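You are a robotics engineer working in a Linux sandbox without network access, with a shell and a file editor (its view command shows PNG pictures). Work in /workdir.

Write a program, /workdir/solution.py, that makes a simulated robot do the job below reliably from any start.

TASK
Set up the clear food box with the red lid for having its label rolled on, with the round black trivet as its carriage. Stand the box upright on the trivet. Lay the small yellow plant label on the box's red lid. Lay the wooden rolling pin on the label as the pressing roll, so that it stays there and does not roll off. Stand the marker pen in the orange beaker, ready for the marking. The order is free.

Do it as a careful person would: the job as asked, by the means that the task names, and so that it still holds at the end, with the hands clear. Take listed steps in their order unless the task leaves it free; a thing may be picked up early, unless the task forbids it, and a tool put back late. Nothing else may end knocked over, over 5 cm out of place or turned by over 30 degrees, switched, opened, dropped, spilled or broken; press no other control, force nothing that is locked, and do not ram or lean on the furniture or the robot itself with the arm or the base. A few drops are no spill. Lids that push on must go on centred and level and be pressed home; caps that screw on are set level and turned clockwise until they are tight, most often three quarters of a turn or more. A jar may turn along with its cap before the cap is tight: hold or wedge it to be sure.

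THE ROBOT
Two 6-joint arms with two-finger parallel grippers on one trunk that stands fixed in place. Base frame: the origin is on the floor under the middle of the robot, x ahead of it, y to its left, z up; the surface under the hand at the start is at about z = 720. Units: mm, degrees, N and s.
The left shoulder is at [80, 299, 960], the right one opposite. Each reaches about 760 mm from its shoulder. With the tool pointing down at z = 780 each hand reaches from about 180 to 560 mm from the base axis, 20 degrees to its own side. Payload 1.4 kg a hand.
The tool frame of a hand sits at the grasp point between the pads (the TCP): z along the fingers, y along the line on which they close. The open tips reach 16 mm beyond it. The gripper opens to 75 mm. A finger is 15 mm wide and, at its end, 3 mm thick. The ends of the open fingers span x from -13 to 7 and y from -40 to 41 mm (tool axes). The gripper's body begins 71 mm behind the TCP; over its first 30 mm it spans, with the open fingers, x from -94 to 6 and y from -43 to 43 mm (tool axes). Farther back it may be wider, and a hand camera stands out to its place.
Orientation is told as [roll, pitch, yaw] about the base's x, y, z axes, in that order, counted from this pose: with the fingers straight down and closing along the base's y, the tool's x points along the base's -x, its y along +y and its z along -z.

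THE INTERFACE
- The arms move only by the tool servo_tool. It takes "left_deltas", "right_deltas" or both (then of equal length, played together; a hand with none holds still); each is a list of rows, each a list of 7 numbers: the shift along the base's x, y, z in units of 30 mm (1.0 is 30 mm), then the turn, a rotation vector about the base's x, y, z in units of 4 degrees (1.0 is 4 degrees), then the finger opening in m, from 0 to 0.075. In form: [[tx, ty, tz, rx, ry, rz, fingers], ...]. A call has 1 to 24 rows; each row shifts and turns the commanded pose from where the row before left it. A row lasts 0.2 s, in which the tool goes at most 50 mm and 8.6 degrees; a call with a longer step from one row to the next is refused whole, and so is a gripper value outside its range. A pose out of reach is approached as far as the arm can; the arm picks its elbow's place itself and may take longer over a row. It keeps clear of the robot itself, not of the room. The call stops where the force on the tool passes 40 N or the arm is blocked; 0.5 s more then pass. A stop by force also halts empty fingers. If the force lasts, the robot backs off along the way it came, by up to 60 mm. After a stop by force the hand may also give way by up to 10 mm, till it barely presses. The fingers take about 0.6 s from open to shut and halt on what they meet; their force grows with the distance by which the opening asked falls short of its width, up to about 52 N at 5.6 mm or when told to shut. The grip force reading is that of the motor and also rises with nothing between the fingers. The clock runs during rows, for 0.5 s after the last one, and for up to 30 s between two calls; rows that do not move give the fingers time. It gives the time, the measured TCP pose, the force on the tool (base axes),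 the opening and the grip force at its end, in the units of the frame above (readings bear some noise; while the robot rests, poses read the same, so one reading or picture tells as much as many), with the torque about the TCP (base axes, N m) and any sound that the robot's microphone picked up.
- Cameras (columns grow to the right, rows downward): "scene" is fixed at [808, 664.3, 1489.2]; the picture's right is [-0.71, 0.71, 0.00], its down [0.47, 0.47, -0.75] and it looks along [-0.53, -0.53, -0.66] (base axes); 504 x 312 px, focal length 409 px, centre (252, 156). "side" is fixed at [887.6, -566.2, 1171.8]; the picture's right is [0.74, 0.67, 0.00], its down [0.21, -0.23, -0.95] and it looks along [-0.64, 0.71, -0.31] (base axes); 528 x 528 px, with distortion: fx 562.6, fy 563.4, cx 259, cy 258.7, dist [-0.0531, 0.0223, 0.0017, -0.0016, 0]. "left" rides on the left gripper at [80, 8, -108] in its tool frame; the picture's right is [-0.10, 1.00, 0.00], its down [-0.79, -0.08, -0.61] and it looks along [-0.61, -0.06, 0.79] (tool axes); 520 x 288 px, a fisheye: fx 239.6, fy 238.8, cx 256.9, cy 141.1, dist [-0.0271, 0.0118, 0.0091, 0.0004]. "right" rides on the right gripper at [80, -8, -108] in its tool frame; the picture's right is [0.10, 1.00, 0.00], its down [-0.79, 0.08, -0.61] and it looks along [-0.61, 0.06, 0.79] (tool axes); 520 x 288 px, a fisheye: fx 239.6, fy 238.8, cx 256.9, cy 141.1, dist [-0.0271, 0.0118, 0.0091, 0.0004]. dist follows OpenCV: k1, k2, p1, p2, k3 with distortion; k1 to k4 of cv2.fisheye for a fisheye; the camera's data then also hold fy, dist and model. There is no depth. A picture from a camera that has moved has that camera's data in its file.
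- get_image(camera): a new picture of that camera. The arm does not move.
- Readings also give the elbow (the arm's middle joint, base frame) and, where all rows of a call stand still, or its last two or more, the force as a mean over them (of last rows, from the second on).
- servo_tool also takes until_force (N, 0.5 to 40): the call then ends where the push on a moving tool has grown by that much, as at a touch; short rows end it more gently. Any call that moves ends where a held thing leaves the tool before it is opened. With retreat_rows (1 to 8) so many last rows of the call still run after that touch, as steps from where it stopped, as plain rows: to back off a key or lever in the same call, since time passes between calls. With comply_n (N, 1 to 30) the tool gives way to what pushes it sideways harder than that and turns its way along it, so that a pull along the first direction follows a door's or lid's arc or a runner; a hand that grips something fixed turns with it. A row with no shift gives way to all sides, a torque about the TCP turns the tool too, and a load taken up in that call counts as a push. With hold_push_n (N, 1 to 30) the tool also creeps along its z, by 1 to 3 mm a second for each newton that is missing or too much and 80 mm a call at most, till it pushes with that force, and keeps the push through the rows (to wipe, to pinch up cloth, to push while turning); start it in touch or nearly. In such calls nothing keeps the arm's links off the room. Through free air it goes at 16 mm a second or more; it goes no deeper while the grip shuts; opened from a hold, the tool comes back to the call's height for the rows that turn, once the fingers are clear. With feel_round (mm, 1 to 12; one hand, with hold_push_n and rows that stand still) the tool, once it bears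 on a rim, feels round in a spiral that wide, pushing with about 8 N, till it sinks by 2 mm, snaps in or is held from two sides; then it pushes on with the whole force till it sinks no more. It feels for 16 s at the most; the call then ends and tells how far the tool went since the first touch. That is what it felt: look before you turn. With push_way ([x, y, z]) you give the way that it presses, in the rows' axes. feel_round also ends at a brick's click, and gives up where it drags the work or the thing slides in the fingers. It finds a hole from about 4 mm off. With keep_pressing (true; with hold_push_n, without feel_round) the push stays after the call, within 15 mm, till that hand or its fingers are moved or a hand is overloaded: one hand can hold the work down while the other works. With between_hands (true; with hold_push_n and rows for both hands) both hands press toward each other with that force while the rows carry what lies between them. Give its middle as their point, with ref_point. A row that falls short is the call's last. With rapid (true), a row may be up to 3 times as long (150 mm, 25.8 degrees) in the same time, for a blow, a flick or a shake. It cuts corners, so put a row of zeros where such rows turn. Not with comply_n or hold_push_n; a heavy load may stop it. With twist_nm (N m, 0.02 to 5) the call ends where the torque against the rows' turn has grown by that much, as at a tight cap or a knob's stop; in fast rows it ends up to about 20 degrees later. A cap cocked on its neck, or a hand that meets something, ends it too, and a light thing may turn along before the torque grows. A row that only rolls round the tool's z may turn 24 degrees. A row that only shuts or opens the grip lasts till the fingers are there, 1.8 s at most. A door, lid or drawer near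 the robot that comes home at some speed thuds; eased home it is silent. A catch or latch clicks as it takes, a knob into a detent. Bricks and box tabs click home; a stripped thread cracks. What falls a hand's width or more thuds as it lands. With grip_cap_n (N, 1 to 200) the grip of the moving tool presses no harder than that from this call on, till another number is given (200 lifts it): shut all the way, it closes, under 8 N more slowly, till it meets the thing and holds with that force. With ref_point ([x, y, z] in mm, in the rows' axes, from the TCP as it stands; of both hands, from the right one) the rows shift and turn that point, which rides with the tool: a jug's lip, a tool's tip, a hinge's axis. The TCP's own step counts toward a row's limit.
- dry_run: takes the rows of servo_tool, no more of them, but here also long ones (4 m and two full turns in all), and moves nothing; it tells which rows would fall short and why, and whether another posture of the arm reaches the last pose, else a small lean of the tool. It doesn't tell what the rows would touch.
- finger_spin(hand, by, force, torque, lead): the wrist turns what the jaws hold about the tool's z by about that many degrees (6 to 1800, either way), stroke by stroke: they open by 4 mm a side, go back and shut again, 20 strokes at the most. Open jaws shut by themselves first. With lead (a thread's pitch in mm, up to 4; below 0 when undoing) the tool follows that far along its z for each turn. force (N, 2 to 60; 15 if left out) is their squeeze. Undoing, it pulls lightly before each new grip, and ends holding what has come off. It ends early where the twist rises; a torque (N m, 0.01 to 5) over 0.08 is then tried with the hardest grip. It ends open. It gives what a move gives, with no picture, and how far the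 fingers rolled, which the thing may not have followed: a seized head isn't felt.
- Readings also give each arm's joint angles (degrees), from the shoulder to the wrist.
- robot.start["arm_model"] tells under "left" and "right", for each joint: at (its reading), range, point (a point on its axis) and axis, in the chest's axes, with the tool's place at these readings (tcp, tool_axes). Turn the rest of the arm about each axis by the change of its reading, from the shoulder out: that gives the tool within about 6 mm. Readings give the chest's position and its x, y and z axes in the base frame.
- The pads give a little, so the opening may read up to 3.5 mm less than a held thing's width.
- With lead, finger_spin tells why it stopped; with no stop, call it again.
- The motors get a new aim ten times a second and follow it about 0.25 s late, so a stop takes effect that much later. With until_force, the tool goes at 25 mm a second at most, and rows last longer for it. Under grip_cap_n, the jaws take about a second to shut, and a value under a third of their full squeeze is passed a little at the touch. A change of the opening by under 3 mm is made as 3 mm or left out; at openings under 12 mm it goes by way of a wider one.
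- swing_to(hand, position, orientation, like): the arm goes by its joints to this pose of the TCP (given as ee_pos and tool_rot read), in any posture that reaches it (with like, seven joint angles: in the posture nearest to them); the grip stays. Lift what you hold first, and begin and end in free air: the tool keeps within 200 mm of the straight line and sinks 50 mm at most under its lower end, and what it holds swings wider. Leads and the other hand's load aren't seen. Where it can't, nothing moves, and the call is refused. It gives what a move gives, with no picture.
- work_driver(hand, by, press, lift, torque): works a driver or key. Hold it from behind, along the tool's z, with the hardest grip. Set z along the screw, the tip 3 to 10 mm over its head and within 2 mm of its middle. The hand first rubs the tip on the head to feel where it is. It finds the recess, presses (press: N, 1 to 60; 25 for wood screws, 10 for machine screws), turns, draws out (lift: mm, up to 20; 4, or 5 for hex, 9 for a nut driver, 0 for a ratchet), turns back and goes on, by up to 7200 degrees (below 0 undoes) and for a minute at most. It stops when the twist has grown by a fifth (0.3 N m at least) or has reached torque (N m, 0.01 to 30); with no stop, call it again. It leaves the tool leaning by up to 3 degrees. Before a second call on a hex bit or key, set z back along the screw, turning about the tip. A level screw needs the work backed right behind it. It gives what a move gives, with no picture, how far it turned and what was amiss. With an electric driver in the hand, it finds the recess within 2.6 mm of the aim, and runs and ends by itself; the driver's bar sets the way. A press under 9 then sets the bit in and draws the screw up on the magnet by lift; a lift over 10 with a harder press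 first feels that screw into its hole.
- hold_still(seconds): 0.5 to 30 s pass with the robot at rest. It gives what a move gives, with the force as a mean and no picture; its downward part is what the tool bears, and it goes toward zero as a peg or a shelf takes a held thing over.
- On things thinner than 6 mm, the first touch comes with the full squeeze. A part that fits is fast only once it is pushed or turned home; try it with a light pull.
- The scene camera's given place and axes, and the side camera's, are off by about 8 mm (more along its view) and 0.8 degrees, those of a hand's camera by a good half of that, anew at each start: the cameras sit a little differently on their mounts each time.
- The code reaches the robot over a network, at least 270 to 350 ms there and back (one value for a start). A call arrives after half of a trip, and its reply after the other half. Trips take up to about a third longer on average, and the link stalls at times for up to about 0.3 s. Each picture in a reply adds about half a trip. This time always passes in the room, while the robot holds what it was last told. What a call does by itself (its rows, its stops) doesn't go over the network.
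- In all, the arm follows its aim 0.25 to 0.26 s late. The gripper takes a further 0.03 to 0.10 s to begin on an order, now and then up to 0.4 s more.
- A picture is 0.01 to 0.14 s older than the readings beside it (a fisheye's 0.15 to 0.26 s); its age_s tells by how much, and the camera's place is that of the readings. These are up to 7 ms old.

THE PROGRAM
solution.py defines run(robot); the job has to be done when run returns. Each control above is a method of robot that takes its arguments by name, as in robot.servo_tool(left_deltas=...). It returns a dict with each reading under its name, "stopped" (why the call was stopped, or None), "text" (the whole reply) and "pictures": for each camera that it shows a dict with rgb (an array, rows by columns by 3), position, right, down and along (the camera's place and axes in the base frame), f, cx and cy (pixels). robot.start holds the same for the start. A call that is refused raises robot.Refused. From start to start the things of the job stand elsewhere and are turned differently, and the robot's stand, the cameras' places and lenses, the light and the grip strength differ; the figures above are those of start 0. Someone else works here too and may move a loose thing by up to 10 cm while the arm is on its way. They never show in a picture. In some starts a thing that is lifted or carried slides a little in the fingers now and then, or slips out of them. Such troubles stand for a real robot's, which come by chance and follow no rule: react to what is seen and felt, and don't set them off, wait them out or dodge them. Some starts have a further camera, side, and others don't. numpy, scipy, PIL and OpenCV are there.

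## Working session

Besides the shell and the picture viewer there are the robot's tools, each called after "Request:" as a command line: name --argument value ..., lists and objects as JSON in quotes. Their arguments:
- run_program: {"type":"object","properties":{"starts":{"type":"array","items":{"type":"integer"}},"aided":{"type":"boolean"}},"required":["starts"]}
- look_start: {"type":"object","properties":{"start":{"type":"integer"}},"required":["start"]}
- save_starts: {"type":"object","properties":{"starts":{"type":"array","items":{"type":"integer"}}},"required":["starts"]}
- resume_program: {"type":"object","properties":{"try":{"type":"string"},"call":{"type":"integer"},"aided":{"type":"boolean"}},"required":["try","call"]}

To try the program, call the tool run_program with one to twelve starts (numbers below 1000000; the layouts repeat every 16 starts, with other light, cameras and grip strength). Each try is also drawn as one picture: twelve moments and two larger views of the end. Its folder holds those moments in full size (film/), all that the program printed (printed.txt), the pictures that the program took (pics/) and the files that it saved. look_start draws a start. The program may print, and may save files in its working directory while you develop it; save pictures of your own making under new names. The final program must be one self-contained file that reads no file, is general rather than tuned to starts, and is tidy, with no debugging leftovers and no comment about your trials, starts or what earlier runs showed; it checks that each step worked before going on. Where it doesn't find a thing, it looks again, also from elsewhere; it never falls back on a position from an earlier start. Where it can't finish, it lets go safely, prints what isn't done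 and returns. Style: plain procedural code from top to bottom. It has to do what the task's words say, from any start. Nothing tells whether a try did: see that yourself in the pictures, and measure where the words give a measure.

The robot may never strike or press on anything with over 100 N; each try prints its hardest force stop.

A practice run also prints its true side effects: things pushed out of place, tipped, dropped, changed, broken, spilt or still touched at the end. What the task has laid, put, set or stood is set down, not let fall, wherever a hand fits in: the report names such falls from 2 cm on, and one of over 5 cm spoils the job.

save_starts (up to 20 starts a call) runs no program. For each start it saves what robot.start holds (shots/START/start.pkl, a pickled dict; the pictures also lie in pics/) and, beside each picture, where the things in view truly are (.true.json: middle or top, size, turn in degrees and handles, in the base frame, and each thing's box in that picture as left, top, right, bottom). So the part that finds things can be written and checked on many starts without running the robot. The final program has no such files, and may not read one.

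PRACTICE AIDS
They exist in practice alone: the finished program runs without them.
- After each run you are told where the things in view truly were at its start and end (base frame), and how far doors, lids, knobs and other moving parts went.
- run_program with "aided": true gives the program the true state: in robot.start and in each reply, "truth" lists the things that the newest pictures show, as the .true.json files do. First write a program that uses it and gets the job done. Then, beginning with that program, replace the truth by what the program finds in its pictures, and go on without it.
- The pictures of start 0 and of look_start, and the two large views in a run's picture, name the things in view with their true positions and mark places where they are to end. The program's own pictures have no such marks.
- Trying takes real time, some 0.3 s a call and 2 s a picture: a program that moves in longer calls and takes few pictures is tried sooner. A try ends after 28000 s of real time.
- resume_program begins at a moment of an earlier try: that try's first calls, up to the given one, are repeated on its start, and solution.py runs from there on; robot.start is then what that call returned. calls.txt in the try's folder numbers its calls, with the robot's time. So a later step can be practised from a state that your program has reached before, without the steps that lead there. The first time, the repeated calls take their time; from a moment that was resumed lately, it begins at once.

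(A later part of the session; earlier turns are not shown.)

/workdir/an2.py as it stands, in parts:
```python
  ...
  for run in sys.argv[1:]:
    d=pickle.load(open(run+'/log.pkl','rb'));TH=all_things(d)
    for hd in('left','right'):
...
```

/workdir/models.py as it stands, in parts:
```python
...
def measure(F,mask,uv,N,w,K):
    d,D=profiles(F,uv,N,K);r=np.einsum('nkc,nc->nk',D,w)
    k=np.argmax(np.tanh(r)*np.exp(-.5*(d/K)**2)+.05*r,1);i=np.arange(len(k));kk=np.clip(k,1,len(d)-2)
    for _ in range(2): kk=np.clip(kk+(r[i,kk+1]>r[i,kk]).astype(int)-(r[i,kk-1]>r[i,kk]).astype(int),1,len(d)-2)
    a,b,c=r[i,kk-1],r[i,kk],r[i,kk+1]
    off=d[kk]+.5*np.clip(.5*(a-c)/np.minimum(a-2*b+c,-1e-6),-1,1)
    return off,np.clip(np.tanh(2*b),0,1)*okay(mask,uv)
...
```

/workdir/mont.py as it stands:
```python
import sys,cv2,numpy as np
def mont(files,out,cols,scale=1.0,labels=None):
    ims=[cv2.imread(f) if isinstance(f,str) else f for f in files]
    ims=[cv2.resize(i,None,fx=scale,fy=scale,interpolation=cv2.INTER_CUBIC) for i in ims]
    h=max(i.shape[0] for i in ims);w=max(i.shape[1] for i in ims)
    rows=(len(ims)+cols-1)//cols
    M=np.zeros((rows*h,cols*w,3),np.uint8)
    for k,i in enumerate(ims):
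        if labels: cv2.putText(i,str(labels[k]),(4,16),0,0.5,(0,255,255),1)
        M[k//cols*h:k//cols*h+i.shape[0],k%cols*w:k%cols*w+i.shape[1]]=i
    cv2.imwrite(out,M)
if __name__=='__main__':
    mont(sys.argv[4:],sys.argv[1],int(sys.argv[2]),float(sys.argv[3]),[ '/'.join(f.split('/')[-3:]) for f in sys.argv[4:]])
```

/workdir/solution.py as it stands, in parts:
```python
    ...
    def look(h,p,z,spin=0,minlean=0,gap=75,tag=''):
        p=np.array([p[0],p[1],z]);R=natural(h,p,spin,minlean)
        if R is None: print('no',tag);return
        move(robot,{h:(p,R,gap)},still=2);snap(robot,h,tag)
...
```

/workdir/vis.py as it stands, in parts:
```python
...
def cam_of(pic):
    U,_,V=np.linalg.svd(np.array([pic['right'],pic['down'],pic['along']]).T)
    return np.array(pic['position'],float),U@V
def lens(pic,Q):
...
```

View /workdir/v/a.png

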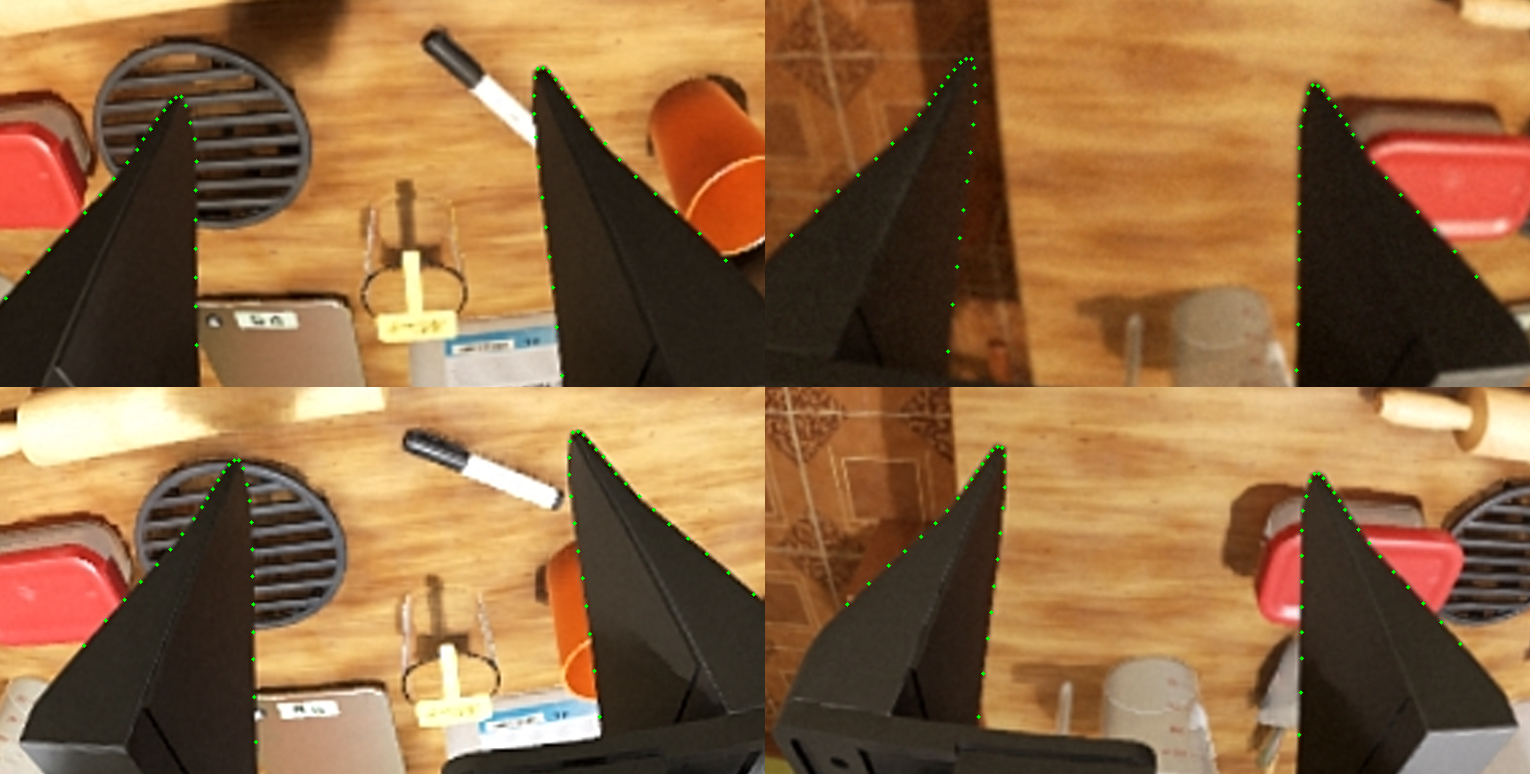

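```bash
mkdir -p /workdir/src; cd /workdir; cat > src/a_head.py <<'E'
"""Stack box, label and rolling pin on the trivet, and stand the marker pen in the beaker.

Things are found by matching their outlines in the pictures.  One Kalman filter holds
their poses together with the errors of the cameras and of the arms' joint readings,
so every look also tells where the fingers truly are.  Units: mm, degrees, N.
"""
import itertools

import cv2
import numpy as np
from numpy.lib.stride_tricks import sliding_window_view
from scipy.spatial.transform import Rotation

HANDS = ("left", "right")
JOINTS = [0, 1, 3, 4, 5, 6]
TABLE = 720.0
OPEN = 75.0
UP = np.array([0.0, 0.0, 1.0])
FINGERS_DOWN = np.diag([-1.0, 1.0, -1.0])

# Everything that is learnt while the job runs.
world = {}


# ---------------------------------------------------------------- geometry

def unit(v):
    return v / (np.linalg.norm(v, axis=-1, keepdims=True) + 1e-9)


def turn(vector):
    return cv2.Rodrigues(np.radians(np.asarray(vector, float)))[0]


def turn_vector(axes):
    return Rotation.from_matrix(axes).as_rotvec(degrees=True)


def from_angles(roll, pitch, yaw):
    return turn([0, 0, yaw]) @ turn([0, pitch, 0]) @ turn([roll, 0, 0])


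def to_angles(axes):
    return Rotation.from_matrix(axes).as_euler("xyz", degrees=True)


def squared(axes):
    left, _, right = np.linalg.svd(axes)
    return left @ right


def heading(v):
    return np.degrees(np.arctan2(v[1], v[0]))


def level(angle):
    return turn([0, 0, angle])[:, 0]


def combine(outer, inner):
    """A pose is (position, axes); this gives the pose of `inner`, told within `outer`."""
    return outer[0] + outer[1] @ inner[0], outer[1] @ inner[1]


def invert(pose):
    return -pose[1].T @ pose[0], pose[1].T


def carried(pose, points):
    return points @ pose[1].T + pose[0]


def shifted(pose, shift):
    return pose[0] + shift, pose[1]


# ---------------------------------------------------------------- shapes of the things

def rounded(length, width, radius, z, x=0.0, steps=7):
    corners = []
    for k, (sx, sy) in enumerate(((1, 1), (-1, 1), (-1, -1), (1, -1))):
        a = (k + np.linspace(0, 1, steps)) * np.pi / 2
        corners.append(np.c_[x + sx * (length / 2 - radius) + radius * np.cos(a),
                             sy * (width / 2 - radius) + radius * np.sin(a), np.full(steps, z)])
    return np.vstack(corners)


def upright(*rings):
    return np.vstack([rounded(2 * r, 2 * r, r, z, steps=13) for z, r in rings])


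def lying(*rings):
    return upright(*rings)[::2, [2, 0, 1]]


def block(xs, ys, zs):
    return np.array(list(itertools.product(xs, ys, zs)), float)


# How each material stands out at its edge, in (log brightness, greenness, warmth).
CONTRAST = {"red": (0, -6, 0), "orange": (0, -3, 4), "iron": (-0.6, 0, -5), "yellow": (0.8, 10, 0),
            "wood": (1.2, 8, -1.5), "white": (1, 0, -4), "black": (-1.2, 0, -2.5)}

# Convex parts (material, corners, number of edge samples) about the thing's middle, x along it.
# The box is known by its lid.
PARTS = {
    "box": [("red", np.vstack([rounded(166, 98, 25, -3), rounded(166, 98, 25, 5),
                               rounded(158, 90, 21, 9)]), 64),
            ("red", block((83, 85), (-23, 23), (-8, 4)), 8),
            ("red", block((-85, -83), (-23, 23), (-8, 4)), 8)],
    "trivet": [("iron", upright((2, 90), (7, 90), (9, 87)), 64)],
    "beaker": [("orange", upright((-57, 34), (57, 44)), 56)],
    "label": [("yellow", rounded(38, 62, 5, 0, 33.5), 32), ("yellow", rounded(80, 11, 3, 0, -12.5), 32)],
    "pen": [("black", lying((19.5, 9), (67.5, 9)), 20), ("white", lying((-61, 8.2), (19.5, 8.2)), 24),
            ("black", lying((-67.5, 6), (-61, 6)), 5)],
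    "pin": [("wood", lying((-130, 25), (-127, 27.5), (127, 27.5), (130, 25)), 48),
            ("wood", lying((130, 9), (175, 13), (203, 11), (210, 7)), 20),
            ("wood", lying((-130, 9), (-175, 13), (-203, 11), (-210, 7)), 20)],
}
HEIGHT = {"box": 59.5, "trivet": 9, "beaker": 57.5, "label": 93, "pen": 9, "pin": 27.5}
HEADINGS = {"box": range(0, 180, 6), "trivet": [0], "beaker": [0], "label": range(0, 360, 8),
            "pen": range(0, 360, 6), "pin": range(0, 180, 2)}

# The outline of one finger as its camera sees it, in tool axes, y counted from its pad.
FINGER_EDGE = np.array([[-48, 2.5, -32], [-32, 1, -17], [-20, 0.4, -2], [-8, 0.4, 14], [4.7, 0.4, 16],
                        [4.7, 2.9, 16], [5, 4.7, 6], [5, 6.1, -4], [5, 10.2, -18], [5, 16.5, -32]])


def hand_parts(gap):
    """Convex parts that hold the fingers and the gripper's body, in tool axes."""
    finger = np.vstack([block((-7, 5), (0, 3), (16,)), block((-22, 5), (0, 6), (-4,)),
                        block((-72, 5), (0, 30), (-54,))]) + [0, gap / 2, 0]
    slides = block((-90, 5), (-gap / 2 - 33, gap / 2 + 33), (-70, -54))
    return [finger, finger * [1, -1, 1], slides, block((-94, 6), (-43, 43), (-100, -70))]


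E
cat > src/b_arm.py <<'E'
# ---------------------------------------------------------------- the arms' kinematics

def read_arm_model(start, hand):
    model, chest = start["arm_model"][hand], np.array(start["chest position"])
    return {"at": np.array(model["at"])[JOINTS], "range": np.array(model["range"])[JOINTS],
            "point": np.array(model["point"])[JOINTS] + chest,
            "axis": unit(np.array(model["axis"])[JOINTS]),
            "tool": (np.array(model["tcp"]) + chest, squared(np.array(model["tool_axes"]).T))}


def chain(hand, joints):
    """The tool's pose at these joint angles, and a point and the direction of each axis."""
    arm = world["arm"][hand]
    link, points, axes = (np.zeros(3), np.eye(3)), [], []
    for point, axis, angle in zip(arm["point"], arm["axis"], joints - arm["at"]):
        points.append(link[0] + link[1] @ point)
        axes.append(link[1] @ axis)
        swing = turn(axis * angle)
        link = combine(link, (point - swing @ point, swing))
    return combine(link, arm["tool"]), np.array(points), np.array(axes)


def forward(hand, joints):
    return chain(hand, joints)[0]


def read_pose(hand):
    reply = world["reply"]
    return np.array(reply[hand + "_ee_pos"]), from_angles(*reply[hand + "_tool_rot"]) @ FINGERS_DOWN


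def read_joints(hand):
    return np.array(world["reply"][hand + "_joint angles"])[JOINTS]


def read_gap(hand):
    return world["reply"][hand + "_finger_gap"]


E
cat > src/c_filter.py <<'E'
# ---------------------------------------------------------------- the filter

# Six numbers for each of these, with their spread before anything is seen.
SPREAD = {"scene": [7, 7, 7, 0.6, 0.6, 0.6], "side": [7, 7, 7, 0.6, 0.6, 0.6]}
for side in HANDS:
    SPREAD[side + " mount"] = [4.5, 4.5, 4.5, 0.3, 0.3, 0.3]
    SPREAD[side + " offset"] = [1.0, 2.0, 2.0, 2.0, 1.8, 2.5]
    SPREAD[side + " play"] = [0.2, 0.25, 0.25, 0.3, 0.3, 0.3]
SPREAD.update({name: [30, 30, 0.5, 0.2, 0.2, 20] for name in PARTS})
SLOT = {name: np.arange(6) + 6 * k for k, name in enumerate(SPREAD)}


def begin(robot):
    start = robot.start
    world.update(reply=start, known=set(), held={}, seen_at={},
                 state=np.zeros(6 * len(SPREAD)),
                 cov=np.diag(np.concatenate(list(SPREAD.values())) ** 2),
                 arm={hand: read_arm_model(start, hand) for hand in HANDS},
                 fixed=[name for name in ("scene", "side") if name in start["pictures"]])
    world["mount"] = {hand: combine(invert(read_pose(hand)), given_pose(start["pictures"][hand]))
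                      for hand in HANDS}
    world["aim"] = {hand: read_pose(hand) for hand in HANDS}
    world["gap"] = {hand: min(read_gap(hand), OPEN) for hand in HANDS}


def thing_pose(name, state=None):
    values = (world["state"] if state is None else state)[SLOT[name]]
    return values[:3], from_angles(*values[3:])


def set_thing(name, pose, spread=None):
    """Forget what was known of a thing and start again from this pose."""
    slot = SLOT[name]
    world["state"][slot] = np.r_[pose[0], to_angles(pose[1])]
    world["cov"][slot, :] = world["cov"][:, slot] = 0
    world["cov"][slot, slot] = np.square(SPREAD[name] if spread is None else spread)
    world["known"].add(name)


def joint_error(hand, state=None):
    state = world["state"] if state is None else state
    return state[SLOT[hand + " offset"]] + state[SLOT[hand + " play"]]


def corrected(hand, pose, joints, state=None):
    """Where the tool truly is when it reads `pose` at these joint angles."""
    read, true = forward(hand, joints), forward(hand, joints + joint_error(hand, state))
    return pose[0] + true[0] - read[0], true[1] @ read[1].T @ pose[1]


def tool_pose(hand):
    return corrected(hand, read_pose(hand), read_joints(hand))


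def fade_play(hand):
    """The play in the joints is known less well the farther they have turned since the last look."""
    joints, slot = read_joints(hand), SLOT[hand + " play"]
    keep = np.exp(-0.15 - np.linalg.norm(joints - world["seen_at"].get(hand, joints)) / 50)
    world["seen_at"][hand] = joints
    world["state"][slot] *= keep
    world["cov"][slot, :] *= keep
    world["cov"][:, slot] *= keep
    world["cov"][slot, slot] += (1 - keep ** 2) * np.square(SPREAD[hand + " play"])


E
cat > src/d_vision.py <<'E'
# ---------------------------------------------------------------- pictures

def given_pose(picture):
    axes = np.array([picture["right"], picture["down"], picture["along"]], float).T
    return np.array(picture["position"], float), squared(axes)


def make_view(camera, picture):
    blurred = cv2.GaussianBlur(picture["rgb"].astype(np.float32), (0, 0), 0.7)
    red, green, blue = np.moveaxis(blurred, 2, 0)
    total = red + green + blue + 45
    view = {"camera": camera, "picture": picture, "given": given_pose(picture),
            "colour": np.dstack([np.log(total), (2 * green - red - blue) / total, (red - blue) / total])}
    if camera in HANDS:
        view.update(joints=read_joints(camera), gap=read_gap(camera),
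                    read=combine(view["given"], invert(world["mount"][camera])))
    return view


def camera_pose(view, state=None):
    state, camera = world["state"] if state is None else state, view["camera"]
    if camera not in HANDS:
        error = state[SLOT[camera]]
        return view["given"][0] + error[:3], turn(error[3:]) @ view["given"][1]
    error, mount = state[SLOT[camera + " mount"]], world["mount"][camera]
    tool = corrected(camera, view["read"], view["joints"], state)
    return combine(tool, (mount[0] + error[:3], turn(error[3:]) @ mount[1]))


def project(view, eye, points):
    picture = view["picture"]
    x, y, z = np.moveaxis((points - eye[0]) @ eye[1], -1, 0)
    k = picture.get("dist")
    if picture.get("model") == "fisheye":
        radius = np.hypot(x, y) + 1e-9
        angle = np.arctan2(radius, z)
        scale = angle * np.polyval([*k[::-1], 1], np.minimum(angle, 1.4) ** 2) / radius
        a, b = x * scale, y * scale
    else:
        a, b = x / np.maximum(z, 1), y / np.maximum(z, 1)
        if k is not None:
            r2 = np.minimum(a * a + b * b, 1.0)
            scale = np.polyval([k[4], k[1], k[0], 1], r2)
            a, b = (a * scale + 2 * k[2] * a * b + k[3] * (r2 + 2 * a * a),
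                    b * scale + k[2] * (r2 + 2 * b * b) + 2 * k[3] * a * b)
    return np.stack([picture["f"] * a + picture["cx"] - 0.5,
                     picture.get("fy", picture["f"]) * b + picture["cy"] - 0.5], -1)


def sample(image, pixels):
    pixels = pixels.astype(np.float32)
    return cv2.remap(image, pixels[..., 0], pixels[..., 1], cv2.INTER_LINEAR)


def along_line(line, count):
    """Evenly spaced points on a line of corners, and its direction at each."""
    steps = np.diff(line, axis=0)
    run = np.r_[0, np.cumsum(np.linalg.norm(steps, axis=1))]
    at = (np.arange(count) + 0.5) * run[-1] / count
    k = np.searchsorted(run, at) - 1
    way = unit(steps[k])
    return line[k] + way * (at - run[k])[:, None], way


def outline(corners, eye):
    """The closed line round a convex part as seen from `eye`."""
    rays = corners - eye
    ahead = unit(unit(rays).mean(0))
    across = unit(np.cross(ahead, [0.3, 0.9, 0.1]))
    flat = rays @ np.array([across, np.cross(ahead, across)]).T / np.maximum(rays @ ahead, 1)[:, None]
    order = cv2.convexHull((1000 * flat).astype(np.float32), returnPoints=False)[:, 0]
    return corners[np.r_[order, order[0]]]


def edges(name, pose, eye):
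    """Points on a thing's outline, the inward direction at each and its material's contrast."""
    eye = pose[1].T @ (eye - pose[0])
    lines = [outline(corners, eye) for _, corners, _ in PARTS[name]]
    walls = [unit(np.cross(line[:-1] - eye, np.diff(line, axis=0))) for line in lines]
    found = []
    for k, (material, _, count) in enumerate(PARTS[name]):
        points, way = along_line(lines[k], count)
        inward = unit(np.cross(points - eye, way))
        free = np.ones(count, bool)
        for wall in walls[:k] + walls[k + 1:]:
            free &= ((points - inward - eye) @ wall.T).min(1) < 0
        found.append(np.c_[points, inward, np.tile(CONTRAST[material], (count, 1))][free])
    return np.hsplit(np.vstack(found), 3)


def finger_edges(gap, eye):
    line = FINGER_EDGE + [0, gap / 2, 0]
    tip = [along_line(line[4:6], 2), along_line(line, 26)]
    points, way = np.vstack([t[0] for t in tip]), np.vstack([t[1] for t in tip])
    points, way = np.vstack([points, points * [1, -1, 1]]), np.vstack([way, way * [-1, 1, -1]])
    return points, unit(np.cross(points - eye, way)), np.tile((-1.2, 0, -1), (len(points), 1))


def clear_pixels(view):
    """1 where the picture shows the room, 0 at its border and on the camera's own gripper."""
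    picture, camera = view["picture"], view["camera"]
    clear = np.zeros(picture["rgb"].shape[:2], np.float32)
    clear[3:-3, 3:-3] = 1
    if camera in HANDS:
        rows, columns = np.indices(clear.shape)
        clear[np.hypot(columns - picture["cx"], rows - picture["cy"]) > 1.06 * picture["f"]] = 0
        eye, tool = camera_pose(view), corrected(camera, view["read"], view["joints"])
        for corners in hand_parts(view["gap"]):
            line = along_line(outline(carried(tool, corners), eye[0]), 100)[0]
            line = project(view, eye, line).round().astype(np.int32)
            cv2.fillPoly(clear, [line], 0)
            cv2.polylines(clear, [line], True, 0, 5)
    return clear


def edge_model(view, names, state):
    """The edges of these things (and of the fingers) as a function of the state, made linear.

    Gives their pixels, inward normals, contrasts and owners, and the pixels' derivatives.
    """
    camera = view["camera"]

    def frame(name, at):
        if name == "fingers":
            return corrected(camera, view["read"], view["joints"], at)
        return thing_pose(name, at)

    eye = camera_pose(view, state)
    found = [finger_edges(view["gap"], world["mount"][camera][0]) if name == "fingers"
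             else edges(name, frame(name, state), eye[0]) for name in names]

    def pixels(at, step=0.0):
        points = [carried(frame(name, at), f[0] + step * f[1]) for name, f in zip(names, found)]
        return project(view, camera_pose(view, at), np.vstack(points))

    here = pixels(state)
    slopes = np.zeros((*here.shape, len(state)))
    for key in SLOT:
        if key in names or key.split()[0] == camera:
            for k in SLOT[key]:
                slopes[..., k] = (pixels(state + 0.01 * np.eye(len(state))[k]) - here) / 0.01
    owner = np.concatenate([[name] * len(f[0]) for name, f in zip(names, found)])
    return here, unit(pixels(state, 0.1) - here), np.vstack([f[2] for f in found]), owner, slopes


def nearest_edges(view, pixels, normals, contrast, reach):
    """How far along its normal each edge lies in the picture, and how clear it is (0 to 1)."""
    steps = np.arange(-reach - 1.5, reach + 1.75, 0.5)
    colour = sample(view["colour"], pixels[:, None] + steps[:, None] * normals[:, None])
    rise, steps = np.einsum("nkc,nc->nk", colour[:, 4:] - colour[:, :-4], contrast), steps[2:-2]
    peak = (rise[:, 1:-1] >= rise[:, :-2]) & (rise[:, 1:-1] > rise[:, 2:])
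    worth = peak * np.tanh(rise[:, 1:-1]) * np.exp(-0.5 * (steps[1:-1] / reach) ** 2)
    n, k = np.arange(len(pixels)), worth.argmax(1)
    before, top, after = rise[n, k], rise[n, k + 1], rise[n, k + 2]
    fine = 0.25 * (before - after) / np.minimum(before - 2 * top + after, -1e-6)
    return steps[k + 1] + np.clip(fine, -0.5, 0.5), peak[n, k] * np.clip(np.tanh(2.5 * top), 0, 1)


def visible(view, pixels, owner):
    return np.where(owner == "fingers", 1, sample(view["clear"], pixels[None])[0] > 0.9)


def align(view, names):
    """Draw many states from the filter's spread and give the one whose edges fit best."""
    state, random = world["state"], np.random.default_rng(0)
    pixels, normals, contrast, owner, slopes = edge_model(view, names, state)
    root = np.linalg.cholesky(world["cov"])
    moves = slopes.reshape(-1, len(state)) @ root
    best = np.zeros((1, len(state)))
    for blur, scale in ((5, 1.0), (3.5, 0.45), (2.5, 0.25), (1.5, 0.12)):
        draws = best[random.integers(len(best), size=3000)] + scale * random.normal(size=(3000, len(state)))
        at = pixels + (draws @ moves.T).reshape(len(draws), -1, 2)
        colour = cv2.GaussianBlur(view["colour"], (0, 0), blur / 2)
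        rise = sample(colour, at + blur * normals) - sample(colour, at - blur * normals)
        clear = np.where(owner == "fingers", 1, sample(view["clear"], at))
        fit = (np.tanh((rise * contrast).sum(-1)) * clear).sum(1)
        best = draws[np.argsort(-fit)[:12]]
    return state + root @ best[0]


def fit_edges(view, names, state, reaches=(5, 3, 2)):
    """One update of the filter, begun at `state`.

    Gives the new state and covariance, and for each thing the share of its visible outline
    that matched and the share that is visible.
    """
    prior = np.linalg.inv(world["cov"])
    for reach in reaches:
        pixels, normals, contrast, owner, slopes = edge_model(view, names, state)
        slopes, shown = np.einsum("nck,nc->nk", slopes, normals), visible(view, pixels, owner)
        distance, clarity = nearest_edges(view, pixels, normals, contrast, reach)
        step = np.zeros(len(state))
        for _ in range(5):
            weight = shown * clarity / (1 + ((distance - slopes @ step) * 3 / reach) ** 2) / 2.5
            information = prior + slopes.T @ (slopes * weight[:, None])
            step = np.linalg.solve(information, slopes.T @ (weight * distance)
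                                   + prior @ (world["state"] - state))
        state = state + step
    matched = shown * clarity * (np.abs(distance - slopes @ step) < 1.3)
    shares = {name: (matched[owner == name].sum() / max(shown[owner == name].sum(), 1),
                     shown[owner == name].mean()) for name in names}
    return state, np.linalg.inv(information), shares


def candidates(view, name, z, low, high):
    """The likeliest poses of a thing lying at height z between two corners of the table."""
    eye, pitch, cells = camera_pose(view), 3.0, 40
    margin = int(1.3 * max(np.abs(corners).max() for _, corners, _ in PARTS[name]) / pitch) + 24
    grid = (np.arange(cells + 2 * margin) - margin - cells // 2) * pitch
    found = []
    for x, y in itertools.product(*[np.arange(a + 60, b + 59, 120) for a, b in zip(low, high)]):
        middle = np.array([x, y, z])
        pixels = project(view, eye, middle + np.dstack(np.meshgrid(grid, grid, [0], indexing="ij")))
        clear = sliding_window_view(sample(view["clear"], pixels) > 0.9, (cells, cells))
        if not clear[margin, margin].any():
            continue
        colour, likeness = sample(view["colour"], pixels), {}
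        for material, _, _ in PARTS[name]:
            likeness[CONTRAST[material]] = sliding_window_view(
                colour @ np.float32(CONTRAST[material]), (cells, cells))
        depth = np.clip(1.5 * np.linalg.norm(middle - eye[0]) / view["picture"]["f"], 3.5, 5)
        for angle in HEADINGS[name]:
            pose = (middle, turn([0, 0, angle]))
            points, inward, contrast = edges(name, pose, eye[0])
            rays = carried(pose, np.array([points + depth * inward, points - depth * inward])) - eye[0]
            spots = (eye[0] + rays * (z - eye[0][2]) / np.minimum(rays[..., 2:], -1) - middle)[..., :2]
            spots = np.clip(np.round(spots / pitch).astype(int) + margin, 0, 2 * margin)
            fit, count = 0, 0
            for key, image in likeness.items():
                inner, outer = (tuple(s.T) for s in spots[:, (contrast == key).all(1)])
                shown = clear[inner] & clear[outer]
                fit += (np.tanh(1.5 * (image[inner] - image[outer])) * shown).sum(0)
                count += shown.sum(0)
            fit = fit / np.maximum(count, 0.7 * len(points))
            i, j = np.unravel_index(fit.argmax(), fit.shape)
            found.append((fit[i, j], middle + [grid[margin + i], grid[margin + j], 0], pose[1]))
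    best = []
    for fit, place, axes in sorted(found, key=lambda f: -f[0]):
        if len(best) < 4 and all(np.linalg.norm(place - p) > 15 or axes[:, 0] @ a[:, 0] < 0
                                 for _, p, a in best):
            best.append((fit, place, axes))
    return best


E
cat > build.py <<'E'
import glob
open('/workdir/core.py','w').write(''.join(open(f).read() for f in sorted(glob.glob('/workdir/src/*.py'))).rstrip()+'\n')
E
python3 build.py
cat > t_scene.py <<'E'
import sys,json,glob,time,pickle,types,os
os.environ['OMP_NUM_THREADS']='1';os.environ['OPENBLAS_NUM_THREADS']='1'
from core import *
cv2.setNumThreads(1)
NAMES={'lid':'box','trivet':'trivet','orange beaker':'beaker','plant label':'label','marker pen':'pen','rolling pin':'pin'}
def truths(L): return {NAMES[t['name']]:(np.array(t['centre']),turn([0,0,t['yaw']+(90 if t['name']=='plant label' else 0)])) for t in L if t['name'] in NAMES and (t['name']!='lid' or abs(t['size'][0]-170)<3)}
def start_truth(s): return truths([t for f in glob.glob(f'shots/{s}/pics/*.true.json') for t in json.load(open(f))['things']])
def one(s):
    d=pickle.load(open(f'shots/{s}/start.pkl','rb'));T=start_truth(s);out=[]
    for cam in ('scene',):
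        begin(types.SimpleNamespace(start=d));v=make_view(cam,d['pictures'][cam]);v['clear']=clear_pixels(v);line=f'{s:2d} {cam} '
        for n in PARTS:
            t=time.time();C=candidates(v,n,TABLE+HEIGHT[n],(200,-480),(800,600));R=[]
            for fit,p,A in C:
                set_thing(n,(p,A));st,_,sh=fit_edges(v,[n],world['state']);p,A=thing_pose(n,st)
                good=np.linalg.norm(p-T[n][0])<45 and (n not in('pen','label') or A[:,0]@T[n][1][:,0]>.9)
                R.append((good,fit,sh[n][0]*min(1,sh[n][1]/.7)))
            g=max([r[1:] for r in R if r[0]],default=(0,0),key=lambda r:r[1]);b=max([r[1:] for r in R if not r[0]],default=(0,0),key=lambda r:r[1])
            line+=f'{n} {g[0]*100:2.0f}/{g[1]*100:2.0f} ({b[0]*100:2.0f}/{b[1]*100:2.0f}){"!" if g[1]<b[1]+.1 else " "} '
        out.append(line)
    return '\n'.join(out)
if __name__=='__main__':
    from multiprocessing import Pool
    for l in Pool(2).imap(one,range(int(sys.argv[1]),int(sys.argv[2]))): print(l,flush=True)
E
time python3 t_scene.py 0 16
```

```text
 0 scene box 94/93 (40/35)  trivet 65/77 (31/31)  beaker 65/49 (37/50)! label 64/62 (54/59)! pen 74/82 (64/67)  pin 85/83 (48/55)  
 1 scene box 73/65 (46/35)  trivet 73/79 (34/29)  beaker 87/93 (46/54)  label 85/96 (57/59)  pen 76/80 (59/61)  pin 92/96 (49/31)  
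 2 scene box 52/87 (60/46)  trivet 68/74 (28/34)  beaker 97/99 (41/47)  label 61/72 (66/64)! pen 72/81 (60/65)  pin 79/61 (50/48)  
 3 scene box 81/77 (52/44)  trivet 84/92 (32/32)  beaker 95/95 (37/46)  label 96/98 (57/52)  pen 90/94 (53/57)  pin 72/61 (52/43)  
 4 scene box 96/98 ( 0/ 0)  trivet 86/93 (25/30)  beaker 87/73 (47/39)  label 58/72 (52/65)! pen 79/93 (49/52)  pin 56/88 (49/41)  
 5 scene box 93/93 (51/38)  trivet 83/89 (27/31)  beaker 84/84 (29/27)  label 61/73 (55/61)  pen 69/74 (48/46)  pin 80/72 (51/48)  
 6 scene box 43/63 (58/53)! trivet 66/79 (48/36)  beaker 93/97 (43/44)  label 89/97 (60/69)  pen 83/90 (56/56)  pin 76/79 (53/60)  
 7 scene box 97/98 (51/50)  trivet 75/83 (35/32)  beaker 85/81 (36/43)  label 94/96 (67/66)  pen 86/75 (63/55)  pin 76/77 (50/49)  
 8 scene box 93/96 (45/40)  trivet 84/83 (26/37)  beaker 79/69 (42/49)  label 80/89 (62/65)  pen 85/95 (52/59)  pin 83/77 (49/48)  
 9 scene box 95/97 (52/49)  trivet 84/92 (31/28)  beaker 57/90 (33/44)  label 91/92 (62/68)  pen 81/88 (57/54)  pin 82/59 (60/46)  
10 scene box 96/97 (48/40)  trivet 24/90 (30/30)  beaker 88/82 (35/41)  label 86/89 (52/61)  pen 87/94 (53/58)  pin 85/66 (46/51)  
11 scene box 91/96 (48/44)  trivet 86/92 (22/34)  beaker 82/88 (39/34)  label 89/92 (57/59)  pen 79/91 (60/56)  pin 86/70 (54/44)  
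12 scene box 94/98 (42/35)  trivet 85/87 (22/28)  beaker 83/83 (41/50)  label 89/94 (61/61)  pen 84/90 (67/61)  pin 81/73 (51/49)  
13 scene box 47/93 ( 0/ 0)  trivet 80/91 (27/27)  beaker 82/70 (35/44)  label 81/90 (60/60)  pen 80/85 (61/55)  pin 94/91 (53/52)  
14 scene box 70/53 (53/48)! trivet 67/66 (43/36)  beaker 96/97 (40/41)  label 93/98 (58/72)  pen 79/87 (59/67)  pin 78/78 (55/45)  
15 scene box 93/91 (56/38)  trivet 73/78 (25/27)  beaker 87/83 (35/38)  label 62/69 (55/66)! pen 86/96 (53/54)  pin 89/68 (62/50)  
real	1m19.850s
user	2m33.475s
sys	0m0.750s
```

```bash
cd /workdir; cat > collect.py <<'E'
from t_scene import *
MAT={v:k for k,v in CONTRAST.items()}
def harvest(v,T,out,tag):
    for n,p in T.items(): set_thing(n,p,[.5,.5,.3,.1,.1,.4])
    names=list(T)+(['fingers'] if v['camera'] in HANDS else [])
    v['clear']=clear_pixels(v)
    st=align(v,names);st,cov,sh=fit_edges(v,names,st,(5,3,2,2));world['state']=st;v['clear']=clear_pixels(v)
    q=sum(sh[n][0]*sh[n][1] for n in T)/max(1e-6,sum(sh[n][1] for n in T))
    if q<.55: return q
    px,N,C,own,_=edge_model(v,list(T),st);ok=(visible(v,px,own)*visible(v,px-3*N,own))>0
    prof=sample(v['colour'],px[:,None]+np.arange(-4,4.1,.5)[:,None]*N[:,None])
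    for k in np.where(ok)[0]:
        if sh[own[k]][0]>.35: out.append((MAT[tuple(C[k])],own[k],v['camera'],tag,prof[k]))
    return q
def one(s):
    d=pickle.load(open(f'shots/{s}/start.pkl','rb'));T=start_truth(s);out=[];qs=[]
    for cam in d['pictures']:
        begin(types.SimpleNamespace(start=d));qs.append(harvest(make_view(cam,d['pictures'][cam]),T,out,s))
    return out,qs
def log(run):
    d=pickle.load(open(run+'/log.pkl','rb'));out=[];qs=[];T=truths(d['start']['truth'])
    for e in d['log']:
        begin(types.SimpleNamespace(start=d['start']));world['reply']=e['read'];T.update(truths(e['truth']))
        qs.append(harvest(make_view(e['cam'],e['pic']),T,out,run))
    return out,qs
if __name__=='__main__':
    from multiprocessing import Pool
    with Pool(2) as P: R=P.map(one,range(56));R2=P.map(log,glob.glob('runs/003*'))
    print(np.sort(np.array([r[1] for r in R]),0)[[0,1,2,3,5,10,28]].round(2));print(np.sort(np.concatenate([r[1] for r in R2]))[:12].round(2))
    pickle.dump([o for r in R+R2 for o in r[0]],open('prof.pkl','wb'))
E
time python3 collect.py
cat > plotc.py <<'E'
import pickle,numpy as np,cv2
from mont import mont
D=pickle.load(open('prof.pkl','rb'));ims=[]
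for m in('red','orange','iron','yellow','wood','white','black'):
    P=np.array([d[4] for d in D if d[0]==m]);k=12 if m in('yellow','white','black','iron') else 14
    for c,(lo,hi) in((1,(-.7,.3)),(2,(-.1,.9))):
        im=np.full((250,390,3),255,np.uint8)
        for X,col in((P[:,2],(200,120,0)),(P[:,k],(0,0,220))):
            u=np.clip((X[:,0]-4)/2.8*390,0,389).astype(int);w=np.clip((hi-X[:,c])/(hi-lo)*250,0,249).astype(int);im[w,u]=col
        for t in np.arange(lo,hi,.1): cv2.putText(im,'%.1f'%t,(0,int((hi-t)/(hi-lo)*250)+3),0,.3,(0,0,0))
        for t in(4.5,5,5.5,6,6.5): cv2.putText(im,'|%.1f'%t,(int((t-4)/2.8*390),246),0,.3,(0,0,0))
        cv2.putText(im,m+' '+' mn'[c],(40,14),0,.5,(0,0,0));ims.append(im)
mont(ims,'v/a.png',4)
E
python3 plotc.py
```

```text
[[0.65 0.6  0.67 0.55]
 [0.69 0.61 0.67 0.57]
 [0.71 0.62 0.67 0.6 ]
 [0.77 0.63 0.68 0.62]
 [0.77 0.63 0.71 0.62]
 [0.79 0.65 0.75 0.65]
 [0.83 0.71 0.84 0.7 ]]
[0.42 0.51 0.52 0.56 0.59 0.6  0.6  0.63 0.64 0.64 0.64 0.65]
real	1m39.274s
user	2m51.464s
sys	0m4.508s
```

View /workdir/v/a.png

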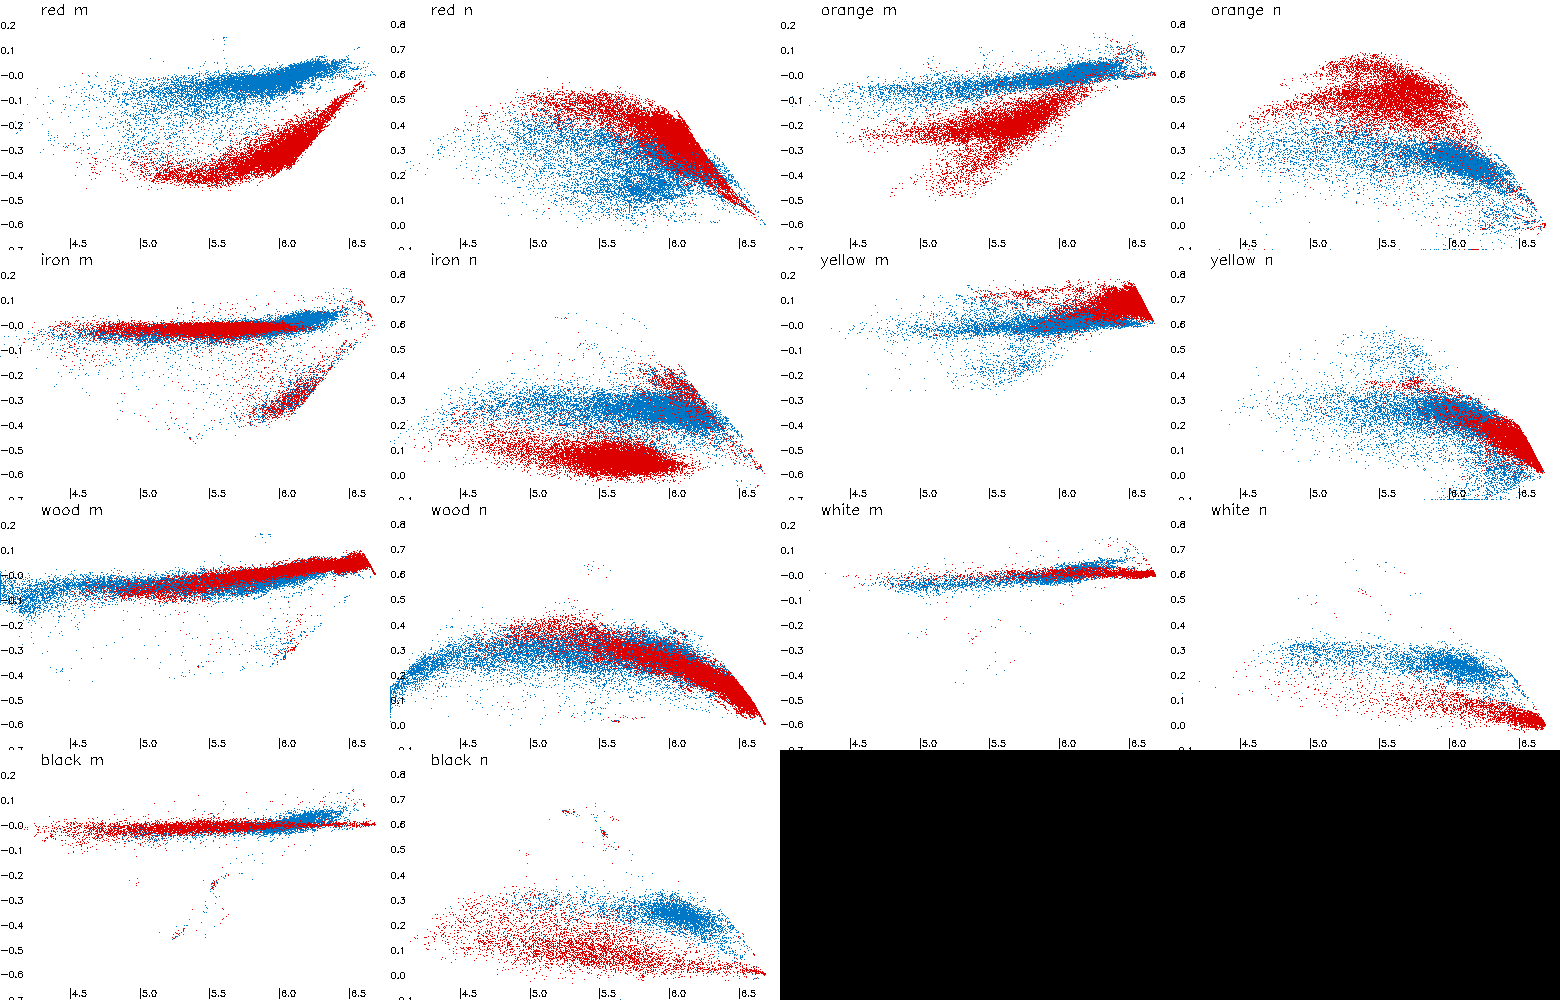

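```bash
cd /workdir; cat > learn.py <<'E'
import pickle,numpy as np
from core import CONTRAST
from scipy.optimize import minimize
np.set_printoptions(precision=2,suppress=True,linewidth=190)
D=pickle.load(open('prof.pkl','rb'))
A=np.array([d[4] for d in D]);bg=np.vstack([A[:,4]-A[:,0],A[:,16]-A[:,12]]);bg=np.vstack([bg,-bg])[::7]
for m in CONTRAST:
    P=np.array([d[4] for d in D if d[0]==m]);E=P[:,10]-P[:,6]
    def loss(w): return np.mean(1-np.tanh(1.5*E@w))+1.0*np.mean(np.abs(np.tanh(1.5*bg@w)))
    w=minimize(loss,CONTRAST[m],method='Nelder-Mead').x
    def off(w):
        r=(P[:,4:]-P[:,:-4])@w;k=r[:,2:-2].argmax(1);o=(k-4)*.5;return np.median(o),o.mean(),np.mean(abs(o)<=.5)
    print(m,len(P),CONTRAST[m],'%.2f'%loss(np.array(CONTRAST[m])),np.array(off(np.array(CONTRAST[m]))),'->',w,'%.2f'%loss(w),np.array(off(w)))
    X=P[:,12 if m in('yellow','white','black','iron') else 13]
    print('    L pct',np.percentile(X[:,0],[1,5,50,95,99]),end=' ')
    for L in(4.6,5.3,5.8,6.1,6.4,6.6):
        s=X[abs(X[:,0]-L)<.08]
        if len(s)>20: md=np.median(s,0);print(L,md[1:],1.48*np.median(abs(s-md),0)[1:],end='; ')
    print()
E
python3 learn.py
```

```text
red 14692 (0, -6, 0) 0.38 [-0.5  -0.47  0.65] -> [ 0.41 -8.53 -0.22] 0.33 [-0.5  -0.42  0.67]
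    L pct [4.98 5.27 5.98 6.29 6.43] 4.6 [-0.35  0.43] [0.04 0.02]; 5.3 [-0.4   0.48] [0.02 0.04]; 5.8 [-0.35  0.41] [0.04 0.04]; 6.1 [-0.29  0.34] [0.04 0.05]; 6.4 [-0.13  0.15] [0.03 0.04]; 6.6 [-0.07  0.08] [0.01 0.01]; 
orange 10945 (0, -3, 4) 0.50 [0.5  0.31 0.61] -> [ 0.64 -8.52  4.35] 0.44 [0.5  0.3  0.59]
    L pct [4.74 5.06 5.64 6.07 6.47] 4.6 [-0.24  0.42] [0.02 0.02]; 5.3 [-0.23  0.52] [0.05 0.07]; 5.8 [-0.17  0.5 ] [0.04 0.06]; 6.1 [-0.08  0.39] [0.03 0.09]; 6.4 [0.05 0.15] [0.07 0.03]; 6.6 [0.01 0.02] [0.02 0.05]; 
iron 15846 (-0.6, 0, -5) 0.55 [0.5  0.3  0.72] -> [-1.17 -4.91 -9.  ] 0.45 [0.   0.2  0.72]
    L pct [4.58 4.93 5.64 6.09 6.32] 4.6 [-0.02  0.15] [0.03 0.06]; 5.3 [-0.02  0.08] [0.01 0.03]; 5.8 [-0.01  0.06] [0.01 0.03]; 6.1 [-0.25  0.28] [0.11 0.14]; 6.4 [-0.12  0.15] [0.08 0.05]; 6.6 [0.05 0.06] [0.05 0.04]; 
yellow 12881 (0.8, 10, 0) 0.70 [-0.5  -0.64  0.55] -> [3.13 4.23 1.18] 0.62 [ 0.   -0.28  0.67]
    L pct [5.71 6.07 6.52 6.63 6.66] 5.8 [0.11 0.35] [0.03 0.04]; 6.1 [0.07 0.22] [0.04 0.04]; 6.4 [0.09 0.16] [0.03 0.04]; 6.6 [0.08 0.1 ] [0.03 0.03]; 
wood 17422 (1.2, 8, -1.5) 0.73 [ 0.   -0.1   0.63] -> [ 2.82 -0.26  1.14] 0.65 [ 0.   -0.09  0.66]
    L pct [4.87 5.22 6.32 6.61 6.66] 4.6 [-0.07  0.32] [0.02 0.04]; 5.3 [-0.05  0.36] [0.03 0.05]; 5.8 [-0.    0.28] [0.02 0.03]; 6.1 [0.02 0.23] [0.02 0.03]; 6.4 [0.04 0.16] [0.01 0.03]; 6.6 [0.04 0.09] [0.01 0.03]; 
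white 4740 (1, 0, -4) 0.52 [ 0.   -0.16  0.68] -> [ 0.24 -7.5  -8.9 ] 0.45 [-0.5  -0.33  0.62]
    L pct [4.9  5.54 6.56 6.69 6.69] 5.3 [-0.    0.13] [0.02 0.06]; 5.8 [0.  0.1] [0.01 0.04]; 6.1 [0.01 0.08] [0.01 0.03]; 6.4 [0.01 0.04] [0.01 0.03]; 6.6 [0.   0.02] [0.   0.01]; 
black 4769 (-1.2, 0, -2.5) 0.55 [0.   0.16 0.6 ] -> [-1.68 -3.98 -8.91] 0.42 [0.5  0.48 0.55]
    L pct [4.37 4.6  5.43 6.38 6.63] 4.6 [-0.02  0.19] [0.03 0.09]; 5.3 [-0.01  0.12] [0.01 0.06]; 5.8 [-0.    0.07] [0.01 0.04]; 6.1 [-0.    0.04] [0.01 0.03]; 6.4 [0.   0.03] [0.01 0.02]; 6.6 [0.   0.02] [0.   0.01]; 
```

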